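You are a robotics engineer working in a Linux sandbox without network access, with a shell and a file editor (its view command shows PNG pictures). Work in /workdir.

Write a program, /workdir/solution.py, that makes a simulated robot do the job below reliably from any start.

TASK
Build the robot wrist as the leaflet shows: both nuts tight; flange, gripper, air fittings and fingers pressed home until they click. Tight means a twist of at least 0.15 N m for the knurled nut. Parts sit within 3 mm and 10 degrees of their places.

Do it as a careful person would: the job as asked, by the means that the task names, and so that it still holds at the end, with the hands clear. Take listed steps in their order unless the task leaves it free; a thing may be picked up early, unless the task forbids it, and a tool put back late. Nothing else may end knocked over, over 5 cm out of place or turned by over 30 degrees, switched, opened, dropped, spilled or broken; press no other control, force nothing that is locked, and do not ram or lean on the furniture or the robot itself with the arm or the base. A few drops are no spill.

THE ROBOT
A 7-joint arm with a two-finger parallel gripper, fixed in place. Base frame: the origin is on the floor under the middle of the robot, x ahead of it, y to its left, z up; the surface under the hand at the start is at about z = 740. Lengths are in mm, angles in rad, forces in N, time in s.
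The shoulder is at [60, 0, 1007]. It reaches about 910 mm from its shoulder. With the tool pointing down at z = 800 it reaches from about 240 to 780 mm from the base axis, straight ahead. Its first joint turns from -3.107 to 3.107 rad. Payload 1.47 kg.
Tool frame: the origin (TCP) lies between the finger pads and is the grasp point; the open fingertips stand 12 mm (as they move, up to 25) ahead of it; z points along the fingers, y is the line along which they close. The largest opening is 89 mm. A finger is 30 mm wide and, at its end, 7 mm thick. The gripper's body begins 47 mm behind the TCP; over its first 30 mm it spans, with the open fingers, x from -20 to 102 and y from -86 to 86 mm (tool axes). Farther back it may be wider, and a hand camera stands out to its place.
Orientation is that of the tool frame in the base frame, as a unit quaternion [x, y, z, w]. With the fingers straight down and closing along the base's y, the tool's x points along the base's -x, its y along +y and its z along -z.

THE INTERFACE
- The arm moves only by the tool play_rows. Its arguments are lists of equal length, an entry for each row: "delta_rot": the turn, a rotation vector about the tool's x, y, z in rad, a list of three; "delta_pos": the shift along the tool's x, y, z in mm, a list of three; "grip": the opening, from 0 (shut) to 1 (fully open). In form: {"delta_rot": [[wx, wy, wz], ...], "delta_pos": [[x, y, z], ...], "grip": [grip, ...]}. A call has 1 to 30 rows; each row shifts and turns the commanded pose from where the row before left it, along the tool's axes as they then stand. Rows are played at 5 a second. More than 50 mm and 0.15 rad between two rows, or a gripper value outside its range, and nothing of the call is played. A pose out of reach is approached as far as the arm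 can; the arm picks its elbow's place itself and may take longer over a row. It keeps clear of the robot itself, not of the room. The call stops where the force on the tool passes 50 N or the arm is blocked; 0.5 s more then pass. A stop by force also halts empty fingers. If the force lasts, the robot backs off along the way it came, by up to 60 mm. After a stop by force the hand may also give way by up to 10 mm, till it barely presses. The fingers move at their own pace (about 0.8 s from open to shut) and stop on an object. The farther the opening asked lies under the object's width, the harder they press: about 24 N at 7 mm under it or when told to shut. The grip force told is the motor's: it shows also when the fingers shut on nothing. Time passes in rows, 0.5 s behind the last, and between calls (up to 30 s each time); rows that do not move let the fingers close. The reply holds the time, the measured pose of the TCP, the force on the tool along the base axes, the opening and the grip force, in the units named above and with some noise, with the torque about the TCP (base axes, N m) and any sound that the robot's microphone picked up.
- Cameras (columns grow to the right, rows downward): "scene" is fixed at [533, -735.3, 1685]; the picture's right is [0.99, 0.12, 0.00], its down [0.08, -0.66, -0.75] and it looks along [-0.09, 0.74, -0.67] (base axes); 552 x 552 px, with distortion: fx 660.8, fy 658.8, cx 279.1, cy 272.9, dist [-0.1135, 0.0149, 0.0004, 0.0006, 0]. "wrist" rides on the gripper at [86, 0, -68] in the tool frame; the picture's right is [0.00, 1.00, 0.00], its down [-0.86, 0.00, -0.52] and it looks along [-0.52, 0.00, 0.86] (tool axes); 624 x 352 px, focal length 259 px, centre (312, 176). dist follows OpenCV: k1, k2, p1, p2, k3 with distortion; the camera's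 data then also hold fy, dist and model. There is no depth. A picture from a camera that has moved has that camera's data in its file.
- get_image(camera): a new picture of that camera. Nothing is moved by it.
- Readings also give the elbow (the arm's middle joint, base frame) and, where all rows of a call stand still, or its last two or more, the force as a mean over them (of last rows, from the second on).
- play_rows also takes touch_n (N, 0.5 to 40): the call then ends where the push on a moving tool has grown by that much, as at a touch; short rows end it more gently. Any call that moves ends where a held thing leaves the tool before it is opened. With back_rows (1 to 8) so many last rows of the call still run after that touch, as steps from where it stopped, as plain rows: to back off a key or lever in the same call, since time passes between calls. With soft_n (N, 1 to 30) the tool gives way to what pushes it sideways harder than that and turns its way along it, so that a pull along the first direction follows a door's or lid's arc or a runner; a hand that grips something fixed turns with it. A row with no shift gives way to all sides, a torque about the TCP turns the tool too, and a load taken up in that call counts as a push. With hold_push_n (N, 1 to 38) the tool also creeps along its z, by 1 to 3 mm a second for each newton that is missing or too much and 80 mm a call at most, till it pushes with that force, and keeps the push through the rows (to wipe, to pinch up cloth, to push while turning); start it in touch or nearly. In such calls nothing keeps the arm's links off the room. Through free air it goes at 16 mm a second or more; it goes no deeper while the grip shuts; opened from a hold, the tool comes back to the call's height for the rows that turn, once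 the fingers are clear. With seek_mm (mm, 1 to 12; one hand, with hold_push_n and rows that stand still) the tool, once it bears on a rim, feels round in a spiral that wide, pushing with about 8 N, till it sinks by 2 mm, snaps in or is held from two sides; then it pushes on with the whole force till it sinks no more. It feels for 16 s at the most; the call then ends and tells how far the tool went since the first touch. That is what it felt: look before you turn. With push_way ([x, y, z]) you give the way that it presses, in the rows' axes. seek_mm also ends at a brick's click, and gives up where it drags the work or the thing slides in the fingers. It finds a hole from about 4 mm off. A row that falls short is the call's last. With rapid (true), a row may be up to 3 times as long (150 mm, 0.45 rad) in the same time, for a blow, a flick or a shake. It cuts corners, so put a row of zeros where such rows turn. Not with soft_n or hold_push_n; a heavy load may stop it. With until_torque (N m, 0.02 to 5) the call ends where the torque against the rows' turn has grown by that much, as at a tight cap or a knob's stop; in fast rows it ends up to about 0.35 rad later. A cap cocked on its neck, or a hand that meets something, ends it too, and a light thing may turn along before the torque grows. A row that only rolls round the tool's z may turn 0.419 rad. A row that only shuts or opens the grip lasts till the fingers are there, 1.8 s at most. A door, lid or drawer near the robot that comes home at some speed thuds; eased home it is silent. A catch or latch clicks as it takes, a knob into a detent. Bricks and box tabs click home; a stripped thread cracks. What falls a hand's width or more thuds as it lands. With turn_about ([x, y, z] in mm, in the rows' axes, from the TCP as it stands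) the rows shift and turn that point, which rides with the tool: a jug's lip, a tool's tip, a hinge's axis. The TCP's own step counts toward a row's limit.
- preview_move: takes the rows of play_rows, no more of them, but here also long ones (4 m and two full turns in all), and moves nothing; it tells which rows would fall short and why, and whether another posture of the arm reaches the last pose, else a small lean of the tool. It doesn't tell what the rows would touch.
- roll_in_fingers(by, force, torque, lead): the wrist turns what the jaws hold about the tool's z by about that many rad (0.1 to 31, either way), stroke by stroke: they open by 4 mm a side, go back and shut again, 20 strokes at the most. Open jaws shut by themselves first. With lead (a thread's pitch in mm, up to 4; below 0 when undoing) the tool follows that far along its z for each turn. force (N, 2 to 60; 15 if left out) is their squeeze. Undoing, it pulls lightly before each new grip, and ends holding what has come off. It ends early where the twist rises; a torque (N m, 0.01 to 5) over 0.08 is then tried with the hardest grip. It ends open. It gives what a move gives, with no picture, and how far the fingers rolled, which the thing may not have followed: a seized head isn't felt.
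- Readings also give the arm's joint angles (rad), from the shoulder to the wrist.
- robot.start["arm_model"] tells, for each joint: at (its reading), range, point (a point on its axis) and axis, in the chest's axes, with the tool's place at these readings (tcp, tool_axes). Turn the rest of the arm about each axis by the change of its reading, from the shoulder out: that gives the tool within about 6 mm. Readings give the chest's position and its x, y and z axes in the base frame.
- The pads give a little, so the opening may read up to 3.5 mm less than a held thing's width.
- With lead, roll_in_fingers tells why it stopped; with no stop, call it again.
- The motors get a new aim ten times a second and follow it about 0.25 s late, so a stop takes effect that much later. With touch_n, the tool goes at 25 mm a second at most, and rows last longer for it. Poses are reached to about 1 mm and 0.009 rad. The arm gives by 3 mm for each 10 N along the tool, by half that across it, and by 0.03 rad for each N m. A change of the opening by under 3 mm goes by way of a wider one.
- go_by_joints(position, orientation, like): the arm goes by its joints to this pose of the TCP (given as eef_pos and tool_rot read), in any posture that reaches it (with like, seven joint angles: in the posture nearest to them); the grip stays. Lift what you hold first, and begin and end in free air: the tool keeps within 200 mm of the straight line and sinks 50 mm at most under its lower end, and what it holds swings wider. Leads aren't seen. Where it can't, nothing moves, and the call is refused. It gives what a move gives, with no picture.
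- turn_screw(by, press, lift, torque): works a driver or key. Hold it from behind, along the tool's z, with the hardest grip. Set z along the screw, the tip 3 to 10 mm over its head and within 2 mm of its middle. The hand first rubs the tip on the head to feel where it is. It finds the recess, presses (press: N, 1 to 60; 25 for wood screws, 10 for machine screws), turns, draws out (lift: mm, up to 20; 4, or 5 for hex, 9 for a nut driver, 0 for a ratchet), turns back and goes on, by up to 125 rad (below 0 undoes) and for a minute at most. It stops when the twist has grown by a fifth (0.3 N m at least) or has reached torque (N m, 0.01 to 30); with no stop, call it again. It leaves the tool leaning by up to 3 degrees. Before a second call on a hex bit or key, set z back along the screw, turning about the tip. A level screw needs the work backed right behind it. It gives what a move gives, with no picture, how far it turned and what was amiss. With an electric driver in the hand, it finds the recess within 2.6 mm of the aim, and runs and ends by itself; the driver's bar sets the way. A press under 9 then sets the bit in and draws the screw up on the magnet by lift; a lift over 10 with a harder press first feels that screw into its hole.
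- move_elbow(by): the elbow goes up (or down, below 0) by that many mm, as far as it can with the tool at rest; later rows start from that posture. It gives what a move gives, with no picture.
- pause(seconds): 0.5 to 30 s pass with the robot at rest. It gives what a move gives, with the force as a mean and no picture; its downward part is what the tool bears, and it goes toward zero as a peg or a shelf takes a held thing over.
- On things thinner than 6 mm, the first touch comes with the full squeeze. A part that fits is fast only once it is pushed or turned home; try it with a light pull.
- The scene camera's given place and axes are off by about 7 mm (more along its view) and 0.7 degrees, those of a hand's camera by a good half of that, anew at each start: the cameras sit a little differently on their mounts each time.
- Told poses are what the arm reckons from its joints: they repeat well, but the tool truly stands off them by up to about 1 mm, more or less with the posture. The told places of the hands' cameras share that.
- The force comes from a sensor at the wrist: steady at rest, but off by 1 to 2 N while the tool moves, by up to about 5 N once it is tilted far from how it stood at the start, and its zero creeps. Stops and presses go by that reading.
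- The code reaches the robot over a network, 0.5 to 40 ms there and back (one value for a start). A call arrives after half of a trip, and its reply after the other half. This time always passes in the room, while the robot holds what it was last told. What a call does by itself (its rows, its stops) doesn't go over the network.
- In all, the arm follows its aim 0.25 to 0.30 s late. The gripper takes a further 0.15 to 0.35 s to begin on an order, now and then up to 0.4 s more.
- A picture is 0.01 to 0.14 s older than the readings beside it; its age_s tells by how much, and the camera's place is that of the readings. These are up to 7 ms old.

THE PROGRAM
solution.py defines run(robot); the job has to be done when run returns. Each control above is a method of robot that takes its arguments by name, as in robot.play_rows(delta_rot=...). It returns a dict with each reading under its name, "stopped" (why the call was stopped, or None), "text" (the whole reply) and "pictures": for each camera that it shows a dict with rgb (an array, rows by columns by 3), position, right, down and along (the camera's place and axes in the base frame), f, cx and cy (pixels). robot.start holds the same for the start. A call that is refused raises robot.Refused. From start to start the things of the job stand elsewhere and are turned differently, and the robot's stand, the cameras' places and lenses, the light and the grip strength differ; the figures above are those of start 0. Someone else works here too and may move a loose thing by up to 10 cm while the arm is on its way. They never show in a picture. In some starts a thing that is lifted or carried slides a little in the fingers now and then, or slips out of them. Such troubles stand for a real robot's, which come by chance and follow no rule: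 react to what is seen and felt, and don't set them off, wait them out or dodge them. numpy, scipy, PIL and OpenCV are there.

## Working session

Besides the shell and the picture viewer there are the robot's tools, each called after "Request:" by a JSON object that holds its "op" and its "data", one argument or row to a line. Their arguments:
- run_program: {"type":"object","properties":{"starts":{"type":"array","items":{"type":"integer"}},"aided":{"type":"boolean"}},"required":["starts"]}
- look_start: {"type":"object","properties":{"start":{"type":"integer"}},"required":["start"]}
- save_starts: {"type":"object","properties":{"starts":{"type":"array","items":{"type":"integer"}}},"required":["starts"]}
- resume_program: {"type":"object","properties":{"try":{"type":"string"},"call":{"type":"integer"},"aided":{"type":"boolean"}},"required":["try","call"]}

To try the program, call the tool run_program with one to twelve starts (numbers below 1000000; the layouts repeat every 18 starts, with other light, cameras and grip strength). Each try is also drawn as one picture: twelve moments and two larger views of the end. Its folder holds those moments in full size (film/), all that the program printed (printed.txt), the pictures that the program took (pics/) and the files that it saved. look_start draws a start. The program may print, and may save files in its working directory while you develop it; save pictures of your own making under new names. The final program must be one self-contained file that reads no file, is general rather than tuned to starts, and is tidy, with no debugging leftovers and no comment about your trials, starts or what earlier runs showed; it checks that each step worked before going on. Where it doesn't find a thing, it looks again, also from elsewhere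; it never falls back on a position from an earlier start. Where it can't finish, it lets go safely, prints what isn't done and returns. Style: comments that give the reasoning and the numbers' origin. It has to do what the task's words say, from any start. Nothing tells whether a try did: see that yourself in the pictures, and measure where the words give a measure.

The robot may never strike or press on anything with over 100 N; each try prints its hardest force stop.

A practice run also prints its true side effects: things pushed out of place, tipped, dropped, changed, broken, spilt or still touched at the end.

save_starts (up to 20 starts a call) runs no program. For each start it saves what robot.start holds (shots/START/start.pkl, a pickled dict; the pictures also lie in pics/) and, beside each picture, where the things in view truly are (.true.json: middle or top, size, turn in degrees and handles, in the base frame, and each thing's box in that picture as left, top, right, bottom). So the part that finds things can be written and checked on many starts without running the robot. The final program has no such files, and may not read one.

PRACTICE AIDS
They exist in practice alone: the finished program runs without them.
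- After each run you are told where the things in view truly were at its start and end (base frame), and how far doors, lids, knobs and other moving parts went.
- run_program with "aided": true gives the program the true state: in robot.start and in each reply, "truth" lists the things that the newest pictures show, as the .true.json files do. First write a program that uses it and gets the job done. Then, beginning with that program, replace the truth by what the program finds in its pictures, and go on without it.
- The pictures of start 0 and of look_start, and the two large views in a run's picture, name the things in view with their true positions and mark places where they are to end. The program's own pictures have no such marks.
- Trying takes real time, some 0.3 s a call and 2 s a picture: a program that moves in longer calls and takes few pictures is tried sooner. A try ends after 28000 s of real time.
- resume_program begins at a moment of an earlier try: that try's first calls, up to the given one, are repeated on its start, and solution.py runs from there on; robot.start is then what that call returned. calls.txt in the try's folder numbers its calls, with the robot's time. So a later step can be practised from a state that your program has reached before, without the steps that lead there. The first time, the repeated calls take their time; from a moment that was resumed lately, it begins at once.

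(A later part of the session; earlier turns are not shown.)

Request:
{"op": "run_program", "data": {
  "starts": [157,158,159,160,161,162,163,164,165,166]
}}

```text
start 157: the program ran to its end; ended at 1296 s after 504 calls; force stops 0; side effects: none; picture: runs/041_start157/film.png
truly, at the start (base frame, mm): wrist frame middle [477.0, 237.0, 796.0], turned -45.0 degrees; stepper motor middle [542.0, -15.0, 765.0], turned 87.0 degrees; driver board middle [363.0, 480.0, 765.0], turned -40.0 degrees; long spacer middle [339.0, 327.0, 759.0], turned -150.0 degrees; short spacer middle [413.0, 165.0, 752.0], turned -115.0 degrees; long spacer middle [275.0, 614.0, 759.0], turned -73.0 degrees; short spacer middle [308.0, 274.0, 752.0], turned 5.0 degrees; motor plate middle [606.0, 82.0, 755.0], turned -31.0 degrees; bearing plate middle [648.0, 150.0, 756.0], turned -31.0 degrees; shaft coupling middle [583.0, 282.0, 752.0], turned 165.0 degrees; output shaft middle [179.0, 317.0, 759.0], turned -157.0 degrees; ball bearing middle [413.0, 444.0, 763.0], turned -40.0 degrees; knurled nut middle [741.0, 181.0, 747.0], turned 100.0 degrees; knurled nut middle [626.0, -49.0, 747.0], turned 78.0 degrees; tool flange middle [331.0, 220.0, 749.0], turned 136.0 degrees; gripper finger middle [433.0, 369.0, 761.0], turned 92.0 degrees
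truly, at the end (base frame, mm): wrist frame middle [477.0, 237.0, 796.0], turned -45.0 degrees; stepper motor middle [480.0, 239.0, 785.0], turned -45.0 degrees; driver board middle [448.0, 208.0, 781.0], turned -45.0 degrees; motor plate middle [477.0, 237.0, 801.0], turned -45.0 degrees; bearing plate middle [478.0, 237.0, 832.0], turned -45.0 degrees; knurled nut middle [510.0, 204.0, 842.0], turned 126.0 degrees; knurled nut middle [445.0, 269.0, 842.0], turned 103.0 degrees; gripper body middle [478.0, 237.0, 867.0], turned 135.0 degrees; gripper finger middle [492.0, 224.0, 895.0], turned -44.0 degrees; air fitting middle [468.0, 227.0, 886.0], turned 48.0 degrees; gripper finger middle [465.0, 250.0, 895.0], turned 135.0 degrees; air fitting middle [488.0, 247.0, 886.0], turned 66.0 degrees; wrist parts holder middle [345.0, 458.0, 752.0], turned -38.0 degrees; wrist leaflet middle [629.0, 450.0, 873.0], turned -47.0 degrees; plate rest middle [627.0, 116.0, 746.0], turned -31.0 degrees
gripper body: the arm stopped on its way: stopped in row 10: the held thing left the tool; the commanded pose is now the measured one
gripper body: it is not where it was
The wrist is built.

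start 158: the program ran to its end; ended at 1498 s after 616 calls; force stops 0; side effects: none; picture: runs/041_start158/film.png
truly, at the start (base frame, mm): wrist frame middle [455.0, -142.0, 796.0], turned -95.0 degrees; stepper motor middle [293.0, 379.0, 765.0], turned 150.0 degrees; driver board middle [516.0, 190.0, 765.0], turned -95.0 degrees; long spacer middle [352.0, 292.0, 759.0], turned -168.0 degrees; short spacer middle [295.0, -115.0, 752.0], turned -32.0 degrees; long spacer middle [266.0, 131.0, 759.0], turned 159.0 degrees; short spacer middle [509.0, 357.0, 752.0], turned 42.0 degrees; motor plate middle [509.0, -329.0, 755.0], turned -81.0 degrees; bearing plate middle [589.0, -317.0, 756.0], turned -81.0 degrees; shaft coupling middle [511.0, 47.0, 752.0], turned 110.0 degrees; output shaft middle [583.0, 186.0, 759.0], turned -122.0 degrees; ball bearing middle [515.0, 127.0, 763.0], turned -95.0 degrees; knurled nut middle [296.0, -359.0, 747.0], turned 148.0 degrees; knurled nut middle [425.0, -328.0, 747.0], turned 85.0 degrees; tool flange middle [607.0, -39.0, 749.0], turned -105.0 degrees; gripper body middle [344.0, 199.0, 755.0], turned 103.0 degrees
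truly, at the end (base frame, mm): wrist frame middle [455.0, -142.0, 796.0], turned -95.0 degrees; stepper motor middle [459.0, -142.0, 785.0], turned -95.0 degrees; driver board middle [414.0, -138.0, 781.0], turned -95.0 degrees; long spacer middle [460.0, -96.0, 779.0], turned 66.0 degrees; short spacer middle [460.0, -96.0, 816.0], turned -23.0 degrees; motor plate middle [455.0, -142.0, 801.0], turned -95.0 degrees; bearing plate middle [455.0, -142.0, 832.0], turned -95.0 degrees; knurled nut middle [459.0, -96.0, 842.0], turned 170.0 degrees; knurled nut middle [451.0, -187.0, 842.0], turned 163.0 degrees; gripper body middle [456.0, -142.0, 867.0], turned -95.0 degrees; gripper finger middle [458.0, -123.0, 895.0], turned 85.0 degrees; air fitting middle [470.0, -143.0, 886.0], turned 75.0 degrees; gripper finger middle [454.0, -161.0, 895.0], turned 85.0 degrees; air fitting middle [442.0, -141.0, 886.0], turned 103.0 degrees; wrist parts holder middle [490.0, 192.0, 752.0], turned -95.0 degrees; plate rest middle [549.0, -323.0, 746.0], turned -81.0 degrees
knurled nut: the arm stopped on its way: stopped in row 7: the held thing left the tool; the commanded pose is now the measured one
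air fitting: the arm stopped on its way: stopped in row 25: the held thing left the tool; the commanded pose is now the measured one
air fitting: the arm stopped on its way: stopped in row 21: the held thing left the tool; the commanded pose is now the measured one
The wrist is built.

start 159: the program ran to its end; ended at 1122 s after 402 calls; force stops 0; side effects: none; picture: runs/041_start159/film.png
truly, at the start (base frame, mm): wrist frame middle [529.0, 304.0, 796.0], turned 101.0 degrees; stepper motor middle [370.0, 597.0, 765.0], turned 92.0 degrees; driver board middle [345.0, 520.0, 765.0], turned -45.0 degrees; long spacer middle [225.0, 318.0, 759.0], turned -141.0 degrees; short spacer middle [399.0, 380.0, 752.0], turned -137.0 degrees; long spacer middle [361.0, 350.0, 759.0], turned 108.0 degrees; short spacer middle [395.0, 160.0, 752.0], turned 79.0 degrees; motor plate middle [570.0, 51.0, 755.0], turned -42.0 degrees; bearing plate middle [624.0, 111.0, 756.0], turned -42.0 degrees; shaft coupling middle [617.0, -53.0, 752.0], turned 31.0 degrees; output shaft middle [238.0, 263.0, 759.0], turned 174.0 degrees; ball bearing middle [391.0, 479.0, 763.0], turned -45.0 degrees; knurled nut middle [477.0, 126.0, 747.0], turned -81.0 degrees; knurled nut middle [433.0, 179.0, 747.0], turned 145.0 degrees; tool flange middle [385.0, 80.0, 749.0], turned 176.0 degrees; gripper body middle [294.0, 382.0, 755.0], turned 144.0 degrees
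truly, at the end (base frame, mm): wrist frame middle [529.0, 304.0, 796.0], turned 101.0 degrees; stepper motor middle [526.0, 303.0, 785.0], turned 103.0 degrees; long spacer middle [539.0, 259.0, 779.0], turned 149.0 degrees; motor plate middle [529.0, 304.0, 801.0], turned 102.0 degrees; bearing plate middle [529.0, 304.0, 832.0], turned 102.0 degrees; knurled nut middle [538.0, 258.0, 842.0], turned -105.0 degrees; gripper body middle [530.0, 304.0, 867.0], turned 101.0 degrees; gripper finger middle [533.0, 285.0, 895.0], turned -80.0 degrees; plate rest middle [597.0, 81.0, 746.0], turned -42.0 degrees; wrist leaflet middle [691.0, 475.0, 873.0], turned -47.0 degrees; wrist parts holder middle [325.0, 500.0, 752.0], turned -45.0 degrees
The wrist is built.

start 160: the program ran to its end; ended at 1152 s after 415 calls; force stops 0; side effects: none; picture: runs/041_start160/film.png
truly, at the start (base frame, mm): wrist frame middle [655.0, 380.0, 796.0], turned -58.0 degrees; stepper motor middle [260.0, 605.0, 765.0], turned -55.0 degrees; driver board middle [462.0, 488.0, 765.0], turned -41.0 degrees; long spacer middle [455.0, 603.0, 759.0], turned -50.0 degrees; short spacer middle [342.0, 424.0, 752.0], turned -148.0 degrees; long spacer middle [452.0, 293.0, 759.0], turned 48.0 degrees; short spacer middle [530.0, 199.0, 752.0], turned -164.0 degrees; motor plate middle [721.0, 170.0, 755.0], turned -27.0 degrees; bearing plate middle [757.0, 241.0, 756.0], turned -27.0 degrees; shaft coupling middle [497.0, 315.0, 752.0], turned -95.0 degrees; output shaft middle [239.0, 530.0, 759.0], turned 4.0 degrees; ball bearing middle [511.0, 450.0, 763.0], turned -41.0 degrees; knurled nut middle [700.0, 19.0, 747.0], turned -68.0 degrees; knurled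 nut middle [885.0, 60.0, 747.0], turned 81.0 degrees; tool flange middle [560.0, 270.0, 749.0], turned -77.0 degrees; gripper body middle [232.0, 453.0, 755.0], turned 141.0 degrees
truly, at the end (base frame, mm): wrist frame middle [654.0, 379.0, 796.0], turned -58.0 degrees; stepper motor middle [656.0, 381.0, 785.0], turned -59.0 degrees; driver board middle [619.0, 358.0, 781.0], turned -58.0 degrees; motor plate middle [653.0, 380.0, 801.0], turned 122.0 degrees; bearing plate middle [653.0, 379.0, 832.0], turned 122.0 degrees; knurled nut middle [678.0, 340.0, 842.0], turned 95.0 degrees; gripper body middle [653.0, 379.0, 867.0], turned 121.0 degrees; gripper finger middle [663.0, 363.0, 895.0], turned 121.0 degrees; air fitting middle [641.0, 372.0, 886.0], turned -139.0 degrees; gripper finger middle [643.0, 396.0, 895.0], turned 122.0 degrees; air fitting middle [665.0, 387.0, 886.0], turned 122.0 degrees; wrist parts holder middle [443.0, 469.0, 752.0], turned -45.0 degrees; plate rest middle [739.0, 206.0, 746.0], turned -27.0 degrees; wrist leaflet middle [797.0, 614.0, 873.0], turned -39.0 degrees
The wrist is built.

start 161: the program ran to its end; ended at 1219 s after 458 calls; force stops 0; side effects: none; picture: runs/041_start161/film.png
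truly, at the start (base frame, mm): wrist frame middle [342.0, 233.0, 796.0], turned -66.0 degrees; stepper motor middle [194.0, 318.0, 765.0], turned 120.0 degrees; driver board middle [309.0, 542.0, 765.0], turned -47.0 degrees; long spacer middle [413.0, 557.0, 759.0], turned 0.0 degrees; short spacer middle [163.0, 422.0, 752.0], turned -168.0 degrees; long spacer middle [372.0, 414.0, 759.0], turned 125.0 degrees; short spacer middle [160.0, 361.0, 752.0], turned 31.0 degrees; motor plate middle [638.0, 192.0, 755.0], turned -83.0 degrees; bearing plate middle [717.0, 201.0, 756.0], turned -83.0 degrees; shaft coupling middle [506.0, 164.0, 752.0], turned -155.0 degrees; output shaft middle [85.0, 370.0, 759.0], turned -76.0 degrees; ball bearing middle [354.0, 499.0, 763.0], turned -47.0 degrees; knurled nut middle [496.0, 65.0, 747.0], turned 92.0 degrees; knurled nut middle [606.0, 16.0, 747.0], turned -131.0 degrees; tool flange middle [435.0, 89.0, 749.0], turned -109.0 degrees; gripper body middle [29.0, 496.0, 755.0], turned -141.0 degrees
truly, at the end (base frame, mm): wrist frame middle [342.0, 232.0, 796.0], turned -65.0 degrees; driver board middle [305.0, 215.0, 781.0], turned -65.0 degrees; motor plate middle [342.0, 233.0, 801.0], turned -65.0 degrees; bearing plate middle [343.0, 232.0, 832.0], turned -65.0 degrees; knurled nut middle [323.0, 274.0, 842.0], turned 112.0 degrees; knurled nut middle [362.0, 190.0, 842.0], turned -122.0 degrees; gripper body middle [343.0, 232.0, 867.0], turned -66.0 degrees; gripper finger middle [351.0, 215.0, 895.0], turned 114.0 degrees; air fitting middle [356.0, 238.0, 886.0], turned 45.0 degrees; gripper finger middle [335.0, 250.0, 895.0], turned -66.0 degrees; air fitting middle [330.0, 227.0, 886.0], turned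 65.0 degrees
stepper motor: the arm stopped on its way: stopped in row 12: the held thing left the tool; the commanded pose is now the measured one
The wrist is built.

start 162: the program ran to its end; ended at 1293 s after 470 calls; force stops 0; side effects: none; picture: runs/041_start162/film.png
truly, at the start (base frame, mm): wrist frame middle [440.0, 162.0, 796.0], turned 145.0 degrees; stepper motor middle [506.0, 291.0, 765.0], turned 115.0 degrees; driver board middle [326.0, 527.0, 765.0], turned -45.0 degrees; long spacer middle [475.0, 464.0, 759.0], turned -118.0 degrees; short spacer middle [214.0, 483.0, 752.0], turned -89.0 degrees; long spacer middle [181.0, 633.0, 759.0], turned -113.0 degrees; short spacer middle [605.0, 362.0, 752.0], turned -126.0 degrees; motor plate middle [639.0, 109.0, 755.0], turned -44.0 degrees; bearing plate middle [695.0, 167.0, 756.0], turned -44.0 degrees; shaft coupling middle [617.0, 321.0, 752.0], turned -38.0 degrees; output shaft middle [390.0, 629.0, 759.0], turned -24.0 degrees; ball bearing middle [373.0, 486.0, 763.0], turned -45.0 degrees; knurled nut middle [575.0, 23.0, 747.0], turned -81.0 degrees; knurled nut middle [586.0, -85.0, 747.0], turned 57.0 degrees; tool flange middle [583.0, 236.0, 749.0], turned 39.0 degrees; gripper body middle [123.0, 347.0, 755.0], turned 160.0 degrees
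truly, at the end (base frame, mm): wrist frame middle [439.0, 161.0, 796.0], turned 144.0 degrees; stepper motor middle [438.0, 159.0, 785.0], turned 144.0 degrees; driver board middle [463.0, 195.0, 781.0], turned 144.0 degrees; motor plate middle [439.0, 161.0, 801.0], turned -36.0 degrees; bearing plate middle [440.0, 161.0, 832.0], turned -36.0 degrees; knurled nut middle [402.0, 188.0, 842.0], turned -75.0 degrees; knurled nut middle [476.0, 135.0, 842.0], turned 77.0 degrees; gripper body middle [440.0, 162.0, 867.0], turned -36.0 degrees; gripper finger middle [425.0, 173.0, 895.0], turned 144.0 degrees; air fitting middle [448.0, 173.0, 886.0], turned 1.0 degrees; gripper finger middle [456.0, 150.0, 895.0], turned 144.0 degrees; air fitting middle [432.0, 150.0, 886.0], turned 17.0 degrees; plate rest middle [667.0, 138.0, 746.0], turned -44.0 degrees; wrist parts holder middle [306.0, 509.0, 752.0], turned -49.0 degrees
long spacer: the arm stopped on its way: stopped in row 16: the held thing left the tool; the commanded pose is now the measured one
The wrist is built.

start 163: the program ran to its end; ended at 1325 s after 518 calls; force stops 0; side effects: none; picture: runs/041_start163/film.png
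truly, at the start (base frame, mm): wrist frame middle [479.0, 206.0, 796.0], turned -24.0 degrees; stepper motor middle [158.0, 526.0, 765.0], turned -141.0 degrees; driver board middle [371.0, 465.0, 765.0], turned -47.0 degrees; long spacer middle [332.0, 257.0, 759.0], turned 153.0 degrees; short spacer middle [124.0, 465.0, 752.0], turned -93.0 degrees; long spacer middle [195.0, 333.0, 759.0], turned 177.0 degrees; short spacer middle [247.0, 272.0, 752.0], turned -60.0 degrees; motor plate middle [655.0, 79.0, 755.0], turned -36.0 degrees; bearing plate middle [702.0, 144.0, 756.0], turned -36.0 degrees; shaft coupling middle [301.0, 195.0, 752.0], turned 121.0 degrees; output shaft middle [200.0, 408.0, 759.0], turned 24.0 degrees; ball bearing middle [416.0, 423.0, 763.0], turned -47.0 degrees; knurled nut middle [736.0, 32.0, 747.0], turned -48.0 degrees; knurled nut middle [490.0, -11.0, 747.0], turned 34.0 degrees; tool flange middle [736.0, -176.0, 749.0], turned 34.0 degrees; gripper body middle [500.0, 567.0, 755.0], turned -109.0 degrees
truly, at the end (base frame, mm): wrist frame middle [478.0, 205.0, 796.0], turned -24.0 degrees; driver board middle [461.0, 168.0, 781.0], turned -24.0 degrees; long spacer middle [437.0, 224.0, 779.0], turned 100.0 degrees; short spacer middle [437.0, 224.0, 816.0], turned -146.0 degrees; motor plate middle [479.0, 206.0, 801.0], turned -24.0 degrees; bearing plate middle [478.0, 206.0, 832.0], turned -24.0 degrees; knurled nut middle [436.0, 224.0, 842.0], turned 55.0 degrees; gripper body middle [479.0, 206.0, 867.0], turned 156.0 degrees; gripper finger middle [461.0, 213.0, 895.0], turned 156.0 degrees; air fitting middle [473.0, 193.0, 886.0], turned -52.0 degrees; gripper finger middle [496.0, 198.0, 895.0],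 turned -24.0 degrees; air fitting middle [485.0, 218.0, 886.0], turned 146.0 degrees; wrist parts holder middle [354.0, 443.0, 752.0], turned -46.0 degrees; plate rest middle [678.0, 111.0, 746.0], turned -36.0 degrees
stepper motor: the arm stopped on its way: stopped in row 11: the held thing left the tool; the commanded pose is now the measured one
motor plate: the arm stopped on its way: stopped in row 9: the held thing left the tool; the commanded pose is now the measured one
The wrist is built.

start 164: the program ran to its end; ended at 1094 s after 403 calls; force stops 0; side effects: none; picture: runs/041_start164/film.png
truly, at the start (base frame, mm): wrist frame middle [506.0, 338.0, 796.0], turned 39.0 degrees; stepper motor middle [240.0, 227.0, 766.0], turned 163.0 degrees; driver board middle [407.0, 514.0, 765.0], turned -56.0 degrees; long spacer middle [156.0, 323.0, 759.0], turned -30.0 degrees; short spacer middle [292.0, 388.0, 752.0], turned -84.0 degrees; long spacer middle [189.0, 288.0, 759.0], turned -163.0 degrees; short spacer middle [244.0, 447.0, 752.0], turned 56.0 degrees; motor plate middle [637.0, 59.0, 755.0], turned -46.0 degrees; bearing plate middle [694.0, 115.0, 756.0], turned -46.0 degrees; shaft coupling middle [405.0, 265.0, 752.0], turned 156.0 degrees; output shaft middle [108.0, 424.0, 759.0], turned 151.0 degrees; ball bearing middle [445.0, 464.0, 763.0], turned -56.0 degrees; knurled nut middle [513.0, 168.0, 747.0], turned 18.0 degrees; knurled nut middle [828.0, 148.0, 747.0], turned -160.0 degrees; tool flange middle [402.0, 181.0, 749.0], turned -126.0 degrees; gripper body middle [161.0, 465.0, 755.0], turned 130.0 degrees
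truly, at the end (base frame, mm): wrist frame middle [506.0, 338.0, 796.0], turned 39.0 degrees; stepper motor middle [504.0, 341.0, 785.0], turned 39.0 degrees; driver board middle [532.0, 306.0, 781.0], turned 39.0 degrees; long spacer middle [471.0, 310.0, 779.0], turned -81.0 degrees; motor plate middle [506.0, 338.0, 801.0], turned 39.0 degrees; bearing plate middle [506.0, 338.0, 832.0], turned 39.0 degrees; knurled nut middle [542.0, 367.0, 842.0], turned 31.0 degrees; knurled nut middle [471.0, 309.0, 842.0], turned -152.0 degrees; gripper body middle [507.0, 338.0, 867.0], turned 46.0 degrees; gripper finger middle [520.0, 352.0, 895.0], turned 47.0 degrees; air fitting middle [497.0, 348.0, 886.0], turned 145.0 degrees; gripper finger middle [493.0, 325.0, 895.0], turned -134.0 degrees; air fitting middle [517.0, 329.0, 886.0], turned -158.0 degrees; wrist parts holder middle [386.0, 497.0, 752.0], turned -53.0 degrees; plate rest middle [666.0, 87.0, 746.0], turned -46.0 degrees
The wrist is built.

start 165: the program ran to its end; ended at 3634 s after 1919 calls; force stops 0; side effects: none; picture: runs/041_start165/film.png
truly, at the start (base frame, mm): wrist frame middle [655.0, 222.0, 796.0], turned -122.0 degrees; stepper motor middle [193.0, 472.0, 765.0], turned -112.0 degrees; driver board middle [473.0, 432.0, 765.0], turned -55.0 degrees; long spacer middle [548.0, 618.0, 759.0], turned 5.0 degrees; short spacer middle [445.0, 184.0, 752.0], turned -153.0 degrees; long spacer middle [293.0, 359.0, 759.0], turned -121.0 degrees; short spacer middle [318.0, 517.0, 752.0], turned 60.0 degrees; motor plate middle [737.0, 59.0, 755.0], turned -65.0 degrees; bearing plate middle [810.0, 93.0, 756.0], turned -65.0 degrees; shaft coupling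 middle [418.0, 211.0, 752.0], turned -146.0 degrees; output shaft middle [616.0, 417.0, 759.0], turned 108.0 degrees; ball bearing middle [512.0, 383.0, 763.0], turned -55.0 degrees; knurled nut middle [839.0, -43.0, 747.0], turned 161.0 degrees; knurled nut middle [732.0, -48.0, 747.0], turned -161.0 degrees; tool flange middle [627.0, -37.0, 749.0], turned 18.0 degrees; gripper body middle [448.0, 254.0, 755.0], turned -42.0 degrees
truly, at the end (base frame, mm): wrist frame middle [655.0, 223.0, 796.0], turned -122.0 degrees; stepper motor middle [658.0, 221.0, 785.0], turned -122.0 degrees; long spacer middle [630.0, 184.0, 779.0], turned 22.0 degrees; short spacer middle [630.0, 184.0, 816.0], turned 13.0 degrees; motor plate middle [654.0, 223.0, 801.0], turned 58.0 degrees; bearing plate middle [655.0, 223.0, 832.0], turned 57.0 degrees; knurled nut middle [630.0, 184.0, 842.0], turned 95.0 degrees; knurled nut middle [679.0, 261.0, 842.0], turned -154.0 degrees; gripper body middle [655.0, 223.0, 867.0], turned 62.0 degrees; gripper finger middle [561.0, 150.0, 761.0], turned -56.0 degrees; air fitting middle [668.0, 216.0, 886.0], turned -136.0 degrees; gripper finger middle [264.0, 484.0, 761.0], turned 145.0 degrees; air fitting middle [652.0, 225.0, 888.0], turned -117.0 degrees; wrist parts holder middle [450.0, 417.0, 752.0], turned -58.0 degrees
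motor plate: the arm stopped on its way: stopped in row 14: the held thing left the tool; the commanded pose is now the measured one
knurled nut: the arm stopped on its way: stopped in row 11: the held thing left the tool; the commanded pose is now the measured one
knurled nut: the arm stopped on its way: stopped in row 11: the held thing left the tool; the commanded pose is now the measured one
air fitting: it is not in sight
air fitting: it is not in sight
air fitting: it is not in sight
air fitting: it is not in sight
air fitting: it is not in sight
air fitting: it is not in sight
air fitting: it is not in sight
air fitting: it is not in sight
air fitting: it is not in sight
air fitting: it is not in sight
Stopped: the air fitting could not be fitted. Not done: air fitting, air fitting, gripper finger, gripper finger.

start 166: the program ran to its end; ended at 1333 s after 514 calls; force stops 0; side effects: none; picture: runs/041_start166/film.png
truly, at the start (base frame, mm): wrist frame middle [472.0, 436.0, 796.0], turned -29.0 degrees; stepper motor middle [157.0, 575.0, 765.0], turned 114.0 degrees; driver board middle [315.0, 622.0, 765.0], turned -39.0 degrees; long spacer middle [263.0, 313.0, 759.0], turned 168.0 degrees; short spacer middle [366.0, 278.0, 752.0], turned -83.0 degrees; long spacer middle [418.0, 628.0, 759.0], turned 113.0 degrees; short spacer middle [189.0, 701.0, 752.0], turned 154.0 degrees; motor plate middle [565.0, 224.0, 755.0], turned -50.0 degrees; bearing plate middle [627.0, 274.0, 756.0], turned -50.0 degrees; shaft coupling middle [478.0, 168.0, 752.0], turned -135.0 degrees; output shaft middle [84.0, 753.0, 759.0], turned 151.0 degrees; ball bearing middle [365.0, 586.0, 763.0], turned -39.0 degrees; knurled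 nut middle [433.0, 287.0, 747.0], turned 165.0 degrees; knurled nut middle [696.0, 63.0, 747.0], turned -82.0 degrees; tool flange middle [550.0, 112.0, 749.0], turned 85.0 degrees; gripper body middle [297.0, 377.0, 755.0], turned -124.0 degrees
truly, at the end (base frame, mm): wrist frame middle [471.0, 435.0, 796.0], turned -29.0 degrees; stepper motor middle [473.0, 438.0, 785.0], turned -29.0 degrees; driver board middle [452.0, 399.0, 781.0], turned -29.0 degrees; motor plate middle [472.0, 435.0, 801.0], turned -30.0 degrees; bearing plate middle [471.0, 436.0, 832.0], turned -29.0 degrees; knurled nut middle [431.0, 458.0, 842.0], turned 162.0 degrees; knurled nut middle [512.0, 413.0, 842.0], turned -68.0 degrees; gripper body middle [472.0, 435.0, 867.0], turned 151.0 degrees; gripper finger middle [455.0, 445.0, 895.0], turned 152.0 degrees; air fitting middle [479.0, 448.0, 886.0], turned -157.0 degrees; gripper finger middle [489.0, 426.0, 895.0], turned -30.0 degrees; air fitting middle [465.0, 423.0, 886.0], turned -147.0 degrees; wrist parts holder middle [297.0, 601.0, 752.0], turned -40.0 degrees; plate rest middle [596.0, 249.0, 746.0], turned -50.0 degrees; wrist leaflet middle [721.0, 565.0, 873.0], turned -57.0 degrees
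stepper motor: the arm stopped on its way: stopped in row 11: the held thing left the tool; the commanded pose is now the measured one
stepper motor: it is not where it was
The wrist is built.
```

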